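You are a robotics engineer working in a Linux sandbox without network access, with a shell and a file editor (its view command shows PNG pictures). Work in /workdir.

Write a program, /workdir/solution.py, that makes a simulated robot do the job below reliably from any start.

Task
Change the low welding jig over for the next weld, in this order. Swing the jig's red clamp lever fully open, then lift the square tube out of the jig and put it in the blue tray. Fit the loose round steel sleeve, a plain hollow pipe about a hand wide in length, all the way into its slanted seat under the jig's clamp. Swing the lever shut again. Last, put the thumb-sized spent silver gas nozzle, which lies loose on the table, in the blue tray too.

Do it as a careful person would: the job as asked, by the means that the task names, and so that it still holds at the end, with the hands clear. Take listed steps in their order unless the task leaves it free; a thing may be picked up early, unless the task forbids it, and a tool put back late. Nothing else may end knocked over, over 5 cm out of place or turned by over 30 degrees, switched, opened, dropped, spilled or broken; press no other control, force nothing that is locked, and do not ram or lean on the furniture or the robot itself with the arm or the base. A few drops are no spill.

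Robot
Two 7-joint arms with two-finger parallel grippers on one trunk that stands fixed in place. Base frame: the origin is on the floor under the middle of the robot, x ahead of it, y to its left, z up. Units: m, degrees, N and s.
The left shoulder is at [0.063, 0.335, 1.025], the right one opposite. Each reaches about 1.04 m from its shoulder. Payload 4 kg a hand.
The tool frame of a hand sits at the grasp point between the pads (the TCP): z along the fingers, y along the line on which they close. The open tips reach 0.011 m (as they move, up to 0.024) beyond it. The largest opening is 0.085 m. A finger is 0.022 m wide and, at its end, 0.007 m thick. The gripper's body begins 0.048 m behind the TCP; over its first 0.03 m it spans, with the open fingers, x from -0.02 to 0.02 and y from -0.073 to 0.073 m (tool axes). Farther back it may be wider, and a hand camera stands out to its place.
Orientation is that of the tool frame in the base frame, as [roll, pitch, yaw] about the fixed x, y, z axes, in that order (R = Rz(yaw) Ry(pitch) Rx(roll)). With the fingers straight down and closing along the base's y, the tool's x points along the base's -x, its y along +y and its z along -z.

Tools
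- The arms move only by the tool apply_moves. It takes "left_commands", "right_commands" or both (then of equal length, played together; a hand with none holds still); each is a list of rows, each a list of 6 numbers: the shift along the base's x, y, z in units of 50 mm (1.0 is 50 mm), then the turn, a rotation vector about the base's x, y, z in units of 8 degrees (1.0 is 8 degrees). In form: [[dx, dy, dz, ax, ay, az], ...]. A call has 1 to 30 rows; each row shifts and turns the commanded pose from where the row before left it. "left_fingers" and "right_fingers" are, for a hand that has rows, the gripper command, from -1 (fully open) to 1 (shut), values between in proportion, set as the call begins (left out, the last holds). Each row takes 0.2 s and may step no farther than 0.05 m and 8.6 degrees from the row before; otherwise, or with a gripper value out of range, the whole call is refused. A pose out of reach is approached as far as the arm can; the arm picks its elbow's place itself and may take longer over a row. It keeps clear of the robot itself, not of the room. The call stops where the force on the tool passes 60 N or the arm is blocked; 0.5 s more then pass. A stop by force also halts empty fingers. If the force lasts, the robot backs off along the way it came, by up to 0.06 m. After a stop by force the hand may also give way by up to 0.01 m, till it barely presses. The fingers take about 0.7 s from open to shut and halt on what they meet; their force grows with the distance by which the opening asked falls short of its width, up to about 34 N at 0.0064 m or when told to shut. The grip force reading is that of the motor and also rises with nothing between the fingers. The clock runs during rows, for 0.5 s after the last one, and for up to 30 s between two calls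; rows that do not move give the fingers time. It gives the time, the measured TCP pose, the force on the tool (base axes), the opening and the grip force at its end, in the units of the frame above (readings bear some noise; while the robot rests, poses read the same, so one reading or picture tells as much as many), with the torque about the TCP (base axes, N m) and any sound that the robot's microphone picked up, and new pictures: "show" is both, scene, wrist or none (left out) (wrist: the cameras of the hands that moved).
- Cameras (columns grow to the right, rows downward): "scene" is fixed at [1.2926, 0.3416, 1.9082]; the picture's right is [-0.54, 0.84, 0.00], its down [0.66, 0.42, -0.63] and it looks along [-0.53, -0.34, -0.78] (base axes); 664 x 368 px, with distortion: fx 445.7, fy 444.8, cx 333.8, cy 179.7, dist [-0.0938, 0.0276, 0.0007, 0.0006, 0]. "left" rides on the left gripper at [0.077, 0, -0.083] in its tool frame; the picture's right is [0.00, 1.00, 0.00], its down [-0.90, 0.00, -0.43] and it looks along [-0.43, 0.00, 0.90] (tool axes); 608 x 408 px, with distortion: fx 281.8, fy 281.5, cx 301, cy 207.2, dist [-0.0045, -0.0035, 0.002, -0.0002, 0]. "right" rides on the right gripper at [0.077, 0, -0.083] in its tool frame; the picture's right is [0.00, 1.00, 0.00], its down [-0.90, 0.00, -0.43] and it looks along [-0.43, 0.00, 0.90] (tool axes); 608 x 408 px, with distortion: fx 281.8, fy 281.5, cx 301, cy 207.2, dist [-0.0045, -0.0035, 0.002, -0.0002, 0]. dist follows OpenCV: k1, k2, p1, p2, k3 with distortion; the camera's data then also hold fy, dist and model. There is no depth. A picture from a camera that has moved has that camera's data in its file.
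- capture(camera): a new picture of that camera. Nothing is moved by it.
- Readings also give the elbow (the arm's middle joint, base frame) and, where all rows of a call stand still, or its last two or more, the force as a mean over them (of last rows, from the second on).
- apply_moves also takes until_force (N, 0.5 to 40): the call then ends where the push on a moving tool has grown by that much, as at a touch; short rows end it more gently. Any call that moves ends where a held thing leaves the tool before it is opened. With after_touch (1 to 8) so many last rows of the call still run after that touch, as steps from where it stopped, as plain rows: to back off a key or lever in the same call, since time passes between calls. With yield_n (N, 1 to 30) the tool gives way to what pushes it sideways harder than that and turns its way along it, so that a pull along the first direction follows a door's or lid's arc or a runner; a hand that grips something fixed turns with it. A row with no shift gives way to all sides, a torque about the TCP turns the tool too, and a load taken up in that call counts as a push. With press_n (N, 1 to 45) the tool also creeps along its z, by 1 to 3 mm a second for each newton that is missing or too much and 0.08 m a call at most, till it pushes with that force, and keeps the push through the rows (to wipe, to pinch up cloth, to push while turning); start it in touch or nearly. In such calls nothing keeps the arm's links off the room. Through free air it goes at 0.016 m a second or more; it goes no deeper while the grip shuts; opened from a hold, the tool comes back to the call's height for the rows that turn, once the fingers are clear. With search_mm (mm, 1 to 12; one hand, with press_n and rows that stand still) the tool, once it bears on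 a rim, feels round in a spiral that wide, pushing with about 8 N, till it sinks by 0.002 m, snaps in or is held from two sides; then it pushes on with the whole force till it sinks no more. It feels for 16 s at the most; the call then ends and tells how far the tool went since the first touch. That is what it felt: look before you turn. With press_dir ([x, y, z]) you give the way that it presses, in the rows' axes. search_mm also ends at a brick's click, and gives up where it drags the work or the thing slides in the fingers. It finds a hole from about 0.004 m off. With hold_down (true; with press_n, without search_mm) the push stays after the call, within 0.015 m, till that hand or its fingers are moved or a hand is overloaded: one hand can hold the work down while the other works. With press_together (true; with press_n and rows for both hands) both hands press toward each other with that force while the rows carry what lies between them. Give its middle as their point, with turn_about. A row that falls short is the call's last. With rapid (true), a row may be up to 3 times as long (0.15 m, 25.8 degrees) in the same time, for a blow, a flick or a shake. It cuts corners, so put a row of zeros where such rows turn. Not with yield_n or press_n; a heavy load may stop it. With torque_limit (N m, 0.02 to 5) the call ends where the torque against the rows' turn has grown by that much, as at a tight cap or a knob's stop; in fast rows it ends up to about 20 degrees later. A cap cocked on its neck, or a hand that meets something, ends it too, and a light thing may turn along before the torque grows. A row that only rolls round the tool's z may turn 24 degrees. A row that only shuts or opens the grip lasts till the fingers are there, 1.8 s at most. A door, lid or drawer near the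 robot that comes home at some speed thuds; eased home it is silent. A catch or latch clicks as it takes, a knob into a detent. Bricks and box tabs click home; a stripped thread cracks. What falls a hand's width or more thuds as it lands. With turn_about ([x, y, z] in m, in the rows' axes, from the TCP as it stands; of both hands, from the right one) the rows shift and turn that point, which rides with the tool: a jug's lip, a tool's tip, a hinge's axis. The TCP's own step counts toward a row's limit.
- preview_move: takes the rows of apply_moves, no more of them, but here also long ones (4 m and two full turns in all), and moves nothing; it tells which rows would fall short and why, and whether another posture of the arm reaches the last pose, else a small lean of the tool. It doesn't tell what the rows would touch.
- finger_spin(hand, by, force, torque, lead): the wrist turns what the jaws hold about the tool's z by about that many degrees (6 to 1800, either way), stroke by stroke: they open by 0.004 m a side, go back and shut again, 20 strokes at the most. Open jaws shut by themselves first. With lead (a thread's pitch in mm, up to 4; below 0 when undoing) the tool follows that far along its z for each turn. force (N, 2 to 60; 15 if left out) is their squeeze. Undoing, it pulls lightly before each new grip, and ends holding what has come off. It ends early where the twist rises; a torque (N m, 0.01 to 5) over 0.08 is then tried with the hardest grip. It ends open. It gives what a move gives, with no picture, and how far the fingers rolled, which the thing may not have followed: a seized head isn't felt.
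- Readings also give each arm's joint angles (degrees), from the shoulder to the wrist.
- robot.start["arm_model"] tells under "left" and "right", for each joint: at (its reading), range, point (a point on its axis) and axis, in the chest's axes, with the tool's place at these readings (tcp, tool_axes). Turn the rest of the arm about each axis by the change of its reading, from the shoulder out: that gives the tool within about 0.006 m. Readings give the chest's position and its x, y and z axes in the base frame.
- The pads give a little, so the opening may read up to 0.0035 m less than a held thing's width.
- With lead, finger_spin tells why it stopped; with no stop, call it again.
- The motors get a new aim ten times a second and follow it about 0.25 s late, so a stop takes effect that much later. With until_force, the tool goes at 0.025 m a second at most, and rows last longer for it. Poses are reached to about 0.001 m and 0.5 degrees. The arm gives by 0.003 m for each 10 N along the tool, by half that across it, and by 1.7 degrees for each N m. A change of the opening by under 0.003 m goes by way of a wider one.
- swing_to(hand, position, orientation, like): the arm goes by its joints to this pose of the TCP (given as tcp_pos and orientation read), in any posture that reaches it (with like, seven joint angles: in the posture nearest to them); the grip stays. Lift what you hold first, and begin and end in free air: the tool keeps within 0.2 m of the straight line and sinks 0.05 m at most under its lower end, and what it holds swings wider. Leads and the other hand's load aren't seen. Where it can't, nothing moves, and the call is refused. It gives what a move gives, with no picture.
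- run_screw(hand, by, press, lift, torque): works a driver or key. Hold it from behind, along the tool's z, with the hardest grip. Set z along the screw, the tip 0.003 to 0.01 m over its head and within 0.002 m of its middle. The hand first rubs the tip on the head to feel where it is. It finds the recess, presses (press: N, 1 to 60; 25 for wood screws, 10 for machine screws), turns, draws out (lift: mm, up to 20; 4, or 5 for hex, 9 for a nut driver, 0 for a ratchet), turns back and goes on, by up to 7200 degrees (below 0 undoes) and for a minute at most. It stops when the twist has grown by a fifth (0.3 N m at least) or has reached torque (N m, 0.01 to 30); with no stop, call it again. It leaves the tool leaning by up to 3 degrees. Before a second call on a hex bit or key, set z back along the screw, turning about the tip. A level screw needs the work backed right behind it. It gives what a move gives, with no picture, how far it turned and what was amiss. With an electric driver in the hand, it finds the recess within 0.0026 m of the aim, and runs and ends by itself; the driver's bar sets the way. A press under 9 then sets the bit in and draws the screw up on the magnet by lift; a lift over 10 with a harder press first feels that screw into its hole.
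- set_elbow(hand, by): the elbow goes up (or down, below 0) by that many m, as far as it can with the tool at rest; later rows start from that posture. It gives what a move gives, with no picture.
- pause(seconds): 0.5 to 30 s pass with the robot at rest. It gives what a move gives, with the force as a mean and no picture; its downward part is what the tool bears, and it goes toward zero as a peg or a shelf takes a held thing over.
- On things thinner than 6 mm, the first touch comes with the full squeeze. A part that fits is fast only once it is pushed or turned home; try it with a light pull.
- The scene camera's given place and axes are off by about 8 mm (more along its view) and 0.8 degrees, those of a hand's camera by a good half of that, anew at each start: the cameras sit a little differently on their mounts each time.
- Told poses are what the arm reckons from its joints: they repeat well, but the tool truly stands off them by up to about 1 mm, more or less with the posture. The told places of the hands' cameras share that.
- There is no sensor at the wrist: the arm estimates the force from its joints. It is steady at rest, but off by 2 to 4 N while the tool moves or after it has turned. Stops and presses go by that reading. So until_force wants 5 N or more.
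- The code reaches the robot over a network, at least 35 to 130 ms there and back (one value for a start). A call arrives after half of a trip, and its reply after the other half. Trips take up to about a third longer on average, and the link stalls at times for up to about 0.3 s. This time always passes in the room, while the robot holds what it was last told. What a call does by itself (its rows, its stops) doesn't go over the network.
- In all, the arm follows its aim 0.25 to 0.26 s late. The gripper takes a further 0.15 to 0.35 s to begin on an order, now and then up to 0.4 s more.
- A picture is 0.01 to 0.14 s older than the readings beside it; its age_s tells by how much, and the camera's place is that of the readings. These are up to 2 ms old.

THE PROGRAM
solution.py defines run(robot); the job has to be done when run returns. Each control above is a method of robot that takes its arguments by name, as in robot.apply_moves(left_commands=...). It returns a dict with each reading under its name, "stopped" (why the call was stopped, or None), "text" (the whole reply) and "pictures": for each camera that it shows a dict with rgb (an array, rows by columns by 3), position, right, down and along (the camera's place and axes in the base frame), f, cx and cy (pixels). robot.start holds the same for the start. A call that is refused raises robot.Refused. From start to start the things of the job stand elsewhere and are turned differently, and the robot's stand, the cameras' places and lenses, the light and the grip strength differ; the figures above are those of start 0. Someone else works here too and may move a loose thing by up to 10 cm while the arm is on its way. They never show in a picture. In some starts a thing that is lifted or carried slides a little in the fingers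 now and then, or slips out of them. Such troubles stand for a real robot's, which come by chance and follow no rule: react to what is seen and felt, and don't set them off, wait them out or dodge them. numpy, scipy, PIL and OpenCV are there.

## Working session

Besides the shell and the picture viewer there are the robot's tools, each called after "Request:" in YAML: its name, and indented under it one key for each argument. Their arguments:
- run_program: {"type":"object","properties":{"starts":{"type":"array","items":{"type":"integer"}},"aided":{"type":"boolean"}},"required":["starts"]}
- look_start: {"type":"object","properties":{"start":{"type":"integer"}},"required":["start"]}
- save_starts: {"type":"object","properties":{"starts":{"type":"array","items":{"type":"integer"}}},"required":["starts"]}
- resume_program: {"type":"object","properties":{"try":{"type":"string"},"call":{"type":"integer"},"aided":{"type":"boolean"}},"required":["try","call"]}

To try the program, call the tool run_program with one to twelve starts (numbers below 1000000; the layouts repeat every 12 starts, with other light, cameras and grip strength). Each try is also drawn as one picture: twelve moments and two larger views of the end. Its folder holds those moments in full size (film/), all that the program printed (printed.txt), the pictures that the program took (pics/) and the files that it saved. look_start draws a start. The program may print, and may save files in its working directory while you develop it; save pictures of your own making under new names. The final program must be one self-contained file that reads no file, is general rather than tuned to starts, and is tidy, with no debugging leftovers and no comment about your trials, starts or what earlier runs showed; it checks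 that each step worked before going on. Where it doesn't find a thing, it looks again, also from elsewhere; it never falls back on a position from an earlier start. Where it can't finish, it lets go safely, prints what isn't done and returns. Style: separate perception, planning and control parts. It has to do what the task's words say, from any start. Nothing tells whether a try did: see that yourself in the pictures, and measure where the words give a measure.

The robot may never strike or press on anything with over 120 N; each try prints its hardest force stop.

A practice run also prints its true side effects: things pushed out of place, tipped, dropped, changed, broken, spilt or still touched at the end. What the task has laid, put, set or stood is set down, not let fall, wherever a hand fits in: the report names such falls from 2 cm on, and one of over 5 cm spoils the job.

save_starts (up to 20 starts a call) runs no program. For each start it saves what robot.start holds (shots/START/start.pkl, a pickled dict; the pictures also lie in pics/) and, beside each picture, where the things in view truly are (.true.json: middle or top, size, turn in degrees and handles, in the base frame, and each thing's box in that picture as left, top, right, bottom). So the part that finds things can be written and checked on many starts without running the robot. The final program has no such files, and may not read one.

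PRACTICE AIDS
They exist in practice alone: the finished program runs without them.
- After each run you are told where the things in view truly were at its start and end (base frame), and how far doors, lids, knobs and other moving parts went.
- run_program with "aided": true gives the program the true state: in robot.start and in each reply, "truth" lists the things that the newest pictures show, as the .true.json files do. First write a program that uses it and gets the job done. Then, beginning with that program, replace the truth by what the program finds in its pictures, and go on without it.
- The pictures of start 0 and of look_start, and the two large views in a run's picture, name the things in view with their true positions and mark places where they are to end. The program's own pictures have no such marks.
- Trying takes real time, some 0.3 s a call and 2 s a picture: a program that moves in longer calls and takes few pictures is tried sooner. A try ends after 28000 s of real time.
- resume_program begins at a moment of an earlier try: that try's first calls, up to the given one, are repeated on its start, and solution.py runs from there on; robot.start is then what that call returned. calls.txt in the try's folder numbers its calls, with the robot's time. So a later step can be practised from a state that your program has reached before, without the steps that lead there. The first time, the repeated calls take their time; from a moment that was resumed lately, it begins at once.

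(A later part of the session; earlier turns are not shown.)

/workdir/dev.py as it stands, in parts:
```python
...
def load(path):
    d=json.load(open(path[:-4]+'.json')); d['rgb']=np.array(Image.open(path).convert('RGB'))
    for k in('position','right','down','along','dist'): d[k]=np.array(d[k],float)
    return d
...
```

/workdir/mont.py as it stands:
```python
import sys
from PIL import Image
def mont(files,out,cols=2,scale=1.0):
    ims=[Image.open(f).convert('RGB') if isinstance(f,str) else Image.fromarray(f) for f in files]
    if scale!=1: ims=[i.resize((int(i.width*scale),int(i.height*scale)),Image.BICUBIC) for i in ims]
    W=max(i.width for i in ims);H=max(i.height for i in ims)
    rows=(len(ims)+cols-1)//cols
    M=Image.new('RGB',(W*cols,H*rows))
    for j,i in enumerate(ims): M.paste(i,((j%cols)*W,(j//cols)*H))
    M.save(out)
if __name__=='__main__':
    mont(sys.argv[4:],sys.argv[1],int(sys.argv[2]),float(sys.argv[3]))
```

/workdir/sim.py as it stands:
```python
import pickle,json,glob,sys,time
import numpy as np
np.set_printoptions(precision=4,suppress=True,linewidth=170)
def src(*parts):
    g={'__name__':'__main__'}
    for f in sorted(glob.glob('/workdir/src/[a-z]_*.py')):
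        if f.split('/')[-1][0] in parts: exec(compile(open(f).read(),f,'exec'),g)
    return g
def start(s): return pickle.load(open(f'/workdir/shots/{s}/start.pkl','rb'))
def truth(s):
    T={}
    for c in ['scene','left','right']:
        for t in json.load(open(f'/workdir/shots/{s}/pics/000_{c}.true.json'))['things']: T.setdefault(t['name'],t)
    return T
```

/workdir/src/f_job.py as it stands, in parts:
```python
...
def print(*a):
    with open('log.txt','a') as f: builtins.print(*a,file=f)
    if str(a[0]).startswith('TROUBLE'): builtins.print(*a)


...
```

View /workdir/viz/m.png

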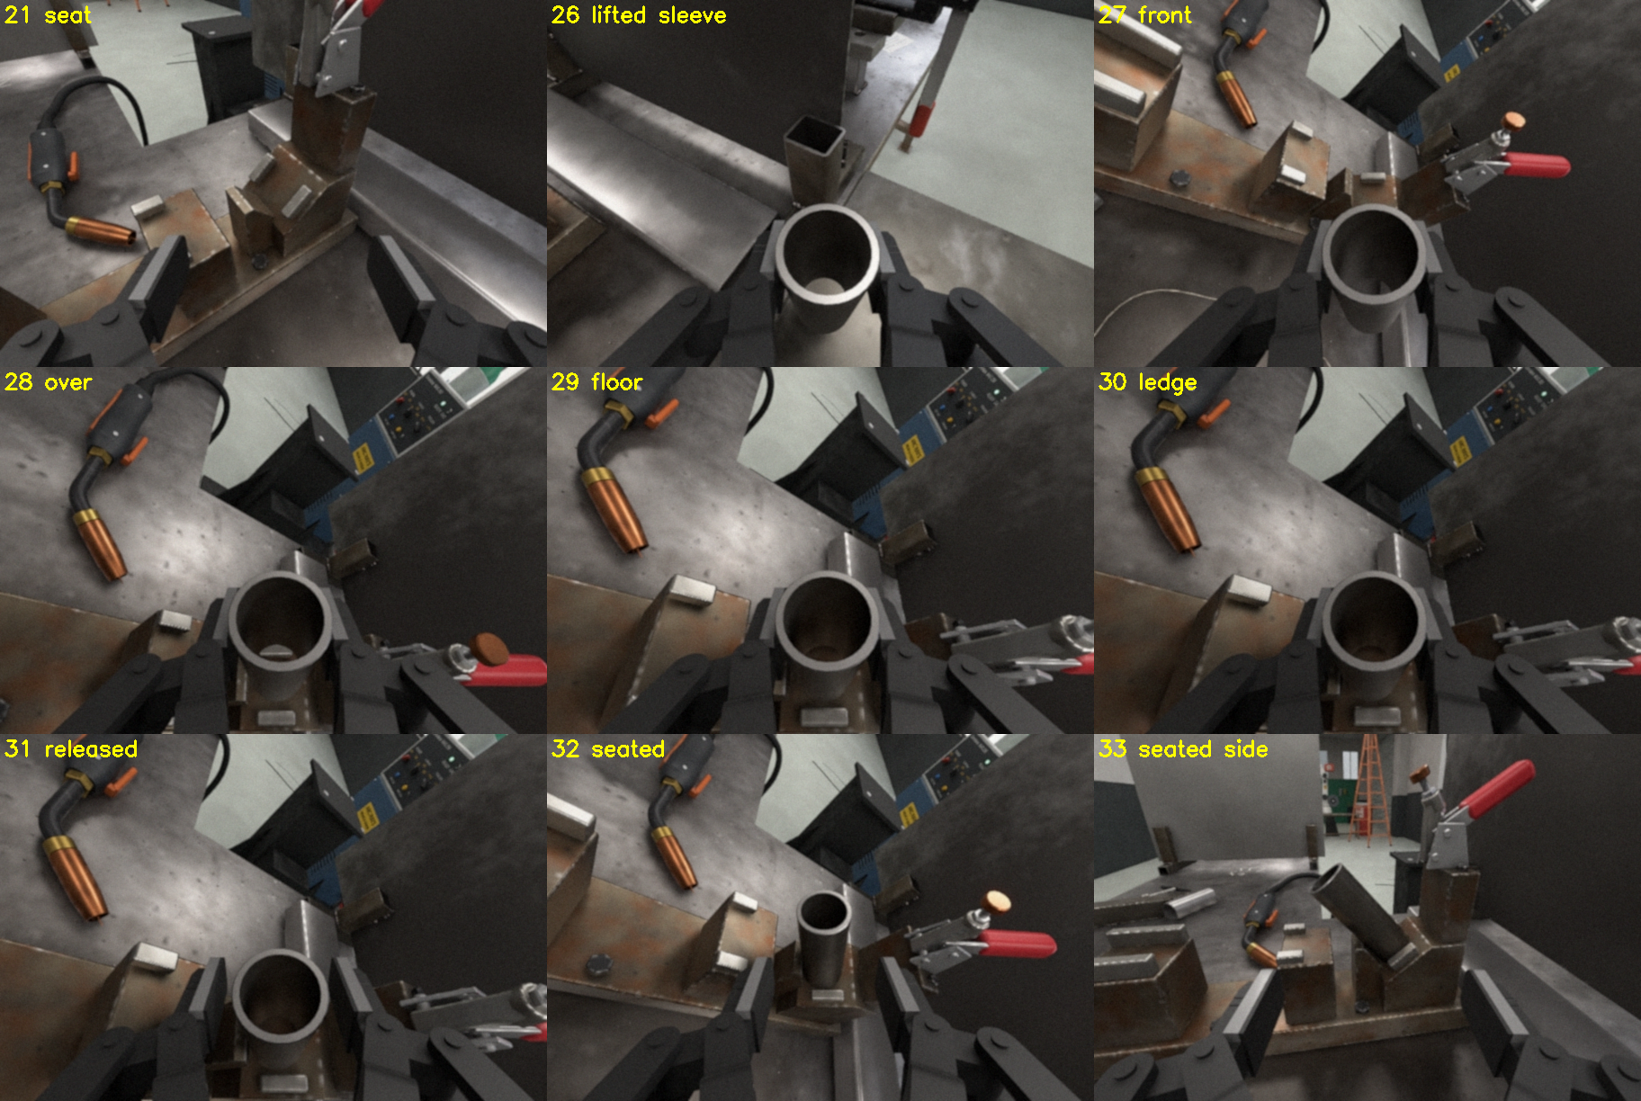

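```bash
cd /workdir; cat > x3.py <<'E'
import pickle,glob
from sim import *
g=src('a','b')
from scipy.spatial.transform import Rotation as R
import cv2
ims=[]
for run in sorted(glob.glob('runs/00[56]*')):
    S=pickle.load(open(run+'/shots.pkl','rb'))
    out=[]
    for s in S[3:5]:
        p=s['pic']; C=np.linalg.inv(s['tool'])@g['pose'](p['position'],np.c_[p['right'],p['down'],p['along']])
        out.append((np.round(C[:3,3]*1000,1),np.round(C[:3,2],3),round(p['f']),round(p['cx']),round(p['cy']),np.round(p['dist'][:2],3),p['rgb'].shape[:2]))
    p=S[5]['pic']
    print(run[5:],*out[0],'|',np.round(p['position'],2),round(p['f']),p['rgb'].shape[:2])
    ims+=[S[3]['pic']['rgb'],cv2.resize(S[5]['pic']['rgb'],(608,408))]
from mont import mont
mont(ims,'viz/m.png',6,0.5)
E
python3 x3.py
```

```text
005_start1 [ 77.4  -0.3 -83.3] [-0.431  0.     0.903] 282 301 207 [-0.004 -0.004] (408, 608) | [ 1.1  -0.02  1.59] 458 (368, 664)
005_start2 [ 77.6  -0.2 -83.6] [-0.431  0.001  0.903] 282 301 207 [-0.004 -0.004] (408, 608) | [0.46 0.69 1.6 ] 348 (368, 664)
005_start3 [ 77.5  -0.2 -83.8] [-0.43  -0.002  0.903] 282 301 207 [-0.004 -0.004] (408, 608) | [ 1.25 -0.17  1.49] 388 (368, 664)
005_start5 [ 77.3   0.1 -83.5] [-0.43  -0.001  0.903] 282 301 207 [-0.004 -0.004] (408, 608) | [0.36 0.65 1.5 ] 327 (368, 664)
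005_start6 [ 77.1   0.  -83.6] [-0.43   0.     0.903] 282 301 207 [-0.004 -0.004] (408, 608) | [0.48 0.65 1.54] 348 (368, 664)
005_start7 [ 77.6  -0.  -83. ] [-0.429 -0.002  0.903] 282 301 207 [-0.004 -0.004] (408, 608) | [ 1.34 -0.33  1.83] 464 (368, 664)
006_start10 [ 77.2  -0.1 -83.5] [-0.431 -0.002  0.903] 282 301 207 [-0.004 -0.004] (408, 608) | [1.11 0.39 1.53] 382 (368, 664)
006_start11 [ 77.8  -0.2 -83.2] [-0.433  0.001  0.901] 282 301 207 [-0.004 -0.004] (408, 608) | [1.13 0.29 1.5 ] 459 (368, 664)
006_start12 [ 77.1  -0.3 -83.9] [-0.431 -0.001  0.902] 282 301 207 [-0.004 -0.004] (408, 608) | [0.5  0.68 1.44] 325 (368, 664)
006_start13 [ 77.6  -0.6 -83.4] [-0.431 -0.001  0.903] 282 301 207 [-0.004 -0.004] (408, 608) | [1.08 0.25 1.61] 430 (368, 664)
006_start14 [ 78.2  -0.  -82.6] [-0.432  0.     0.902] 282 301 207 [-0.004 -0.004] (408, 608) | [0.24 0.71 1.48] 329 (368, 664)
006_start15 [ 77.4  -0.8 -83.2] [-0.433 -0.     0.902] 282 301 207 [-0.004 -0.004] (408, 608) | [1.17 0.5  1.47] 419 (368, 664)
006_start16 [ 77.4   0.1 -83.3] [-0.429 -0.     0.903] 282 301 207 [-0.004 -0.004] (408, 608) | [0.42 0.86 1.41] 356 (368, 664)
006_start6 [ 76.9  -0.  -83.8] [-0.429 -0.     0.903] 282 301 207 [-0.004 -0.004] (408, 608) | [0.48 0.65 1.54] 348 (368, 664)
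006_start8 [ 77.7  -0.1 -82.8] [-0.43   0.001  0.903] 282 301 207 [-0.004 -0.004] (408, 608) | [1.18 0.41 1.93] 464 (368, 664)
006_start9 [ 77.    0.  -84.1] [-0.43   0.001  0.903] 282 301 207 [-0.004 -0.004] (408, 608) | [1.07 0.16 1.63] 405 (368, 664)
```

View /workdir/viz/m.png

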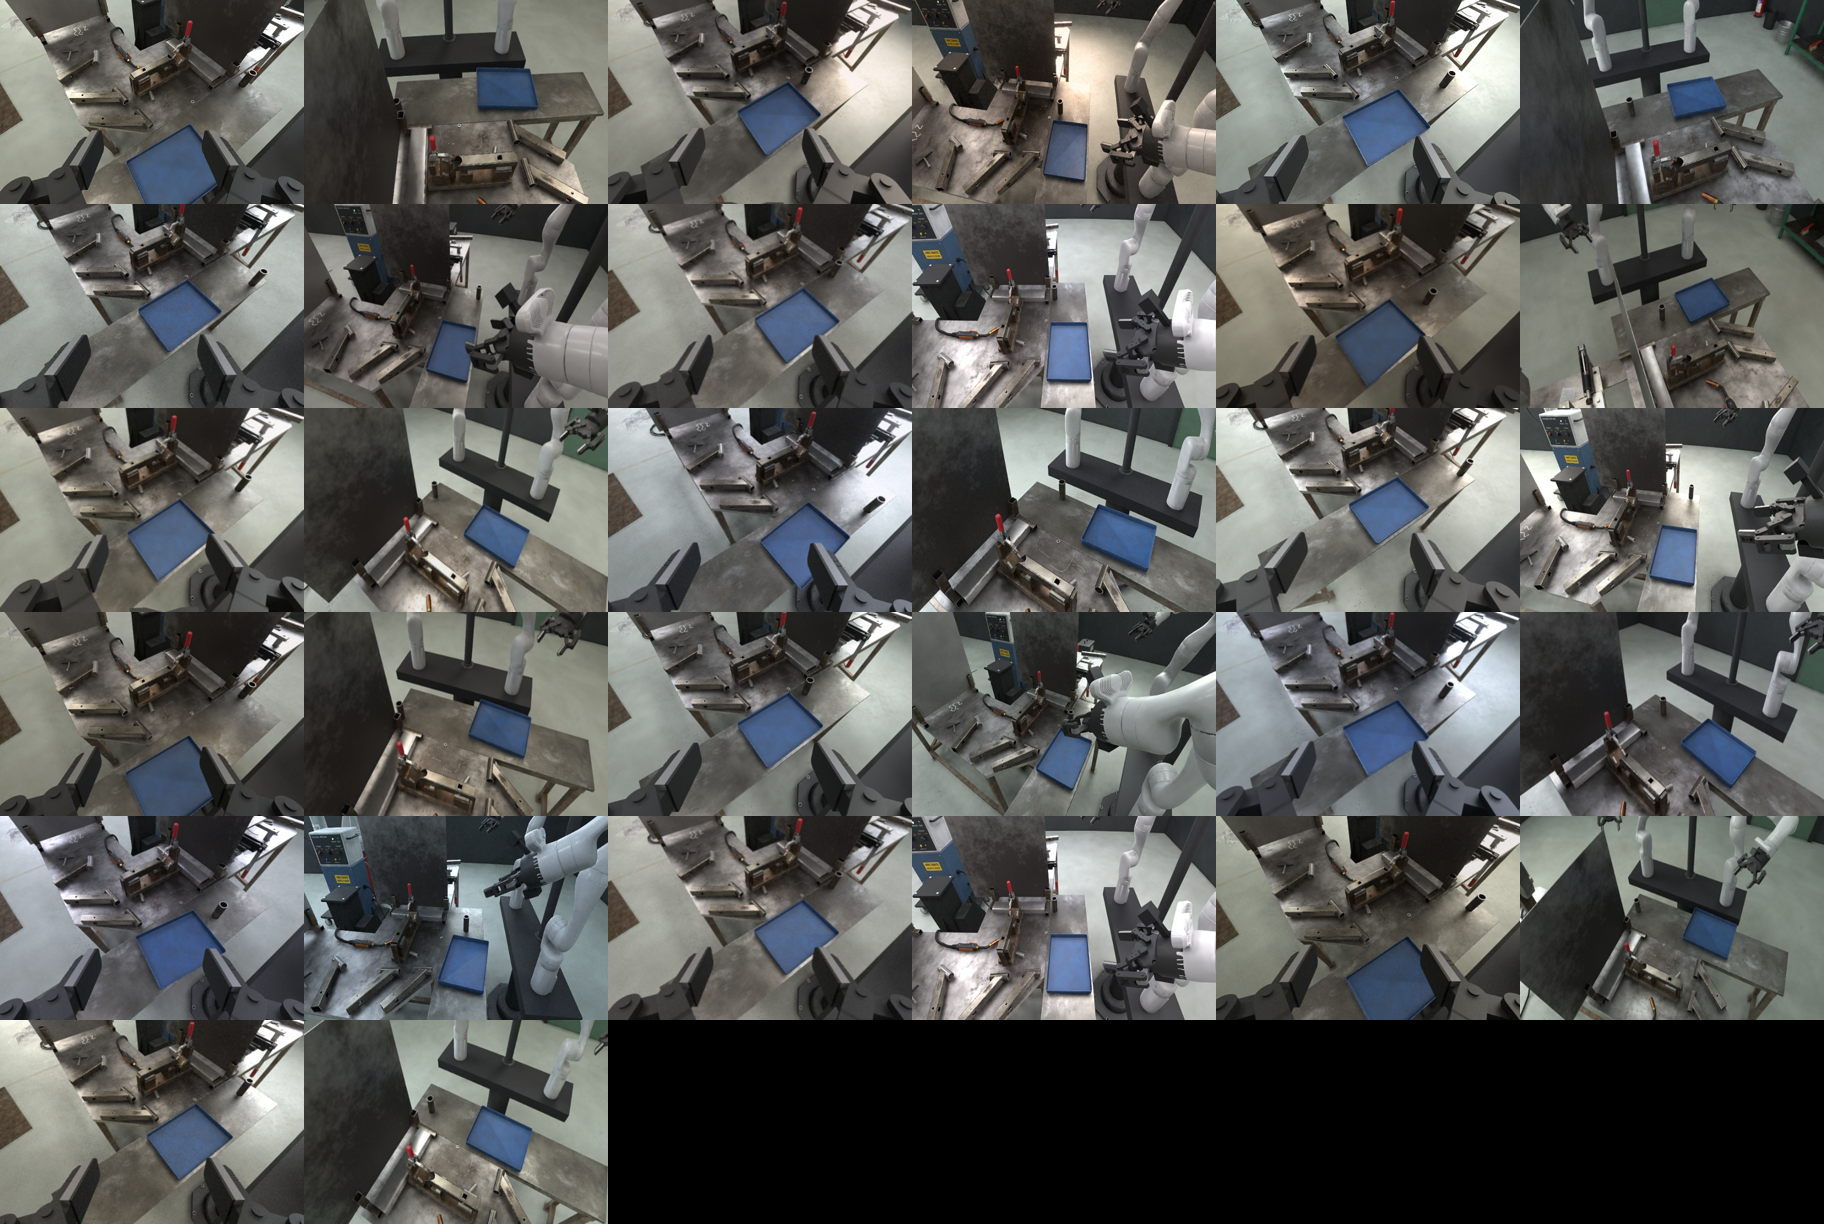

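```bash
cd /workdir; python3 - <<'E'
import pickle,cv2,numpy as np,glob
from mont import mont
from sim import start
print({(c,p['model']) for n in range(20) for c,p in start(n)['pictures'].items()})
ims=[]
for run,tags in (('006_start10',['before gas nozzle','at gas nozzle','placed gas nozzle','tray']),('006_start13',['before gas nozzle','before square tube','carried square tube','tray']),('006_start15',['before square tube','carried square tube','placed square tube','lever after'])):
    S=pickle.load(open(f'runs/{run}/shots.pkl','rb'))
    for t in tags: ims.append([s for s in S if s['tag']==t][-1 if t=='tray' else 0]['pic']['rgb'])
mont(ims,'viz/m.png',3,1)
E
```

```text
{('left', 'radial'), ('scene', 'radial'), ('right', 'radial')}
```

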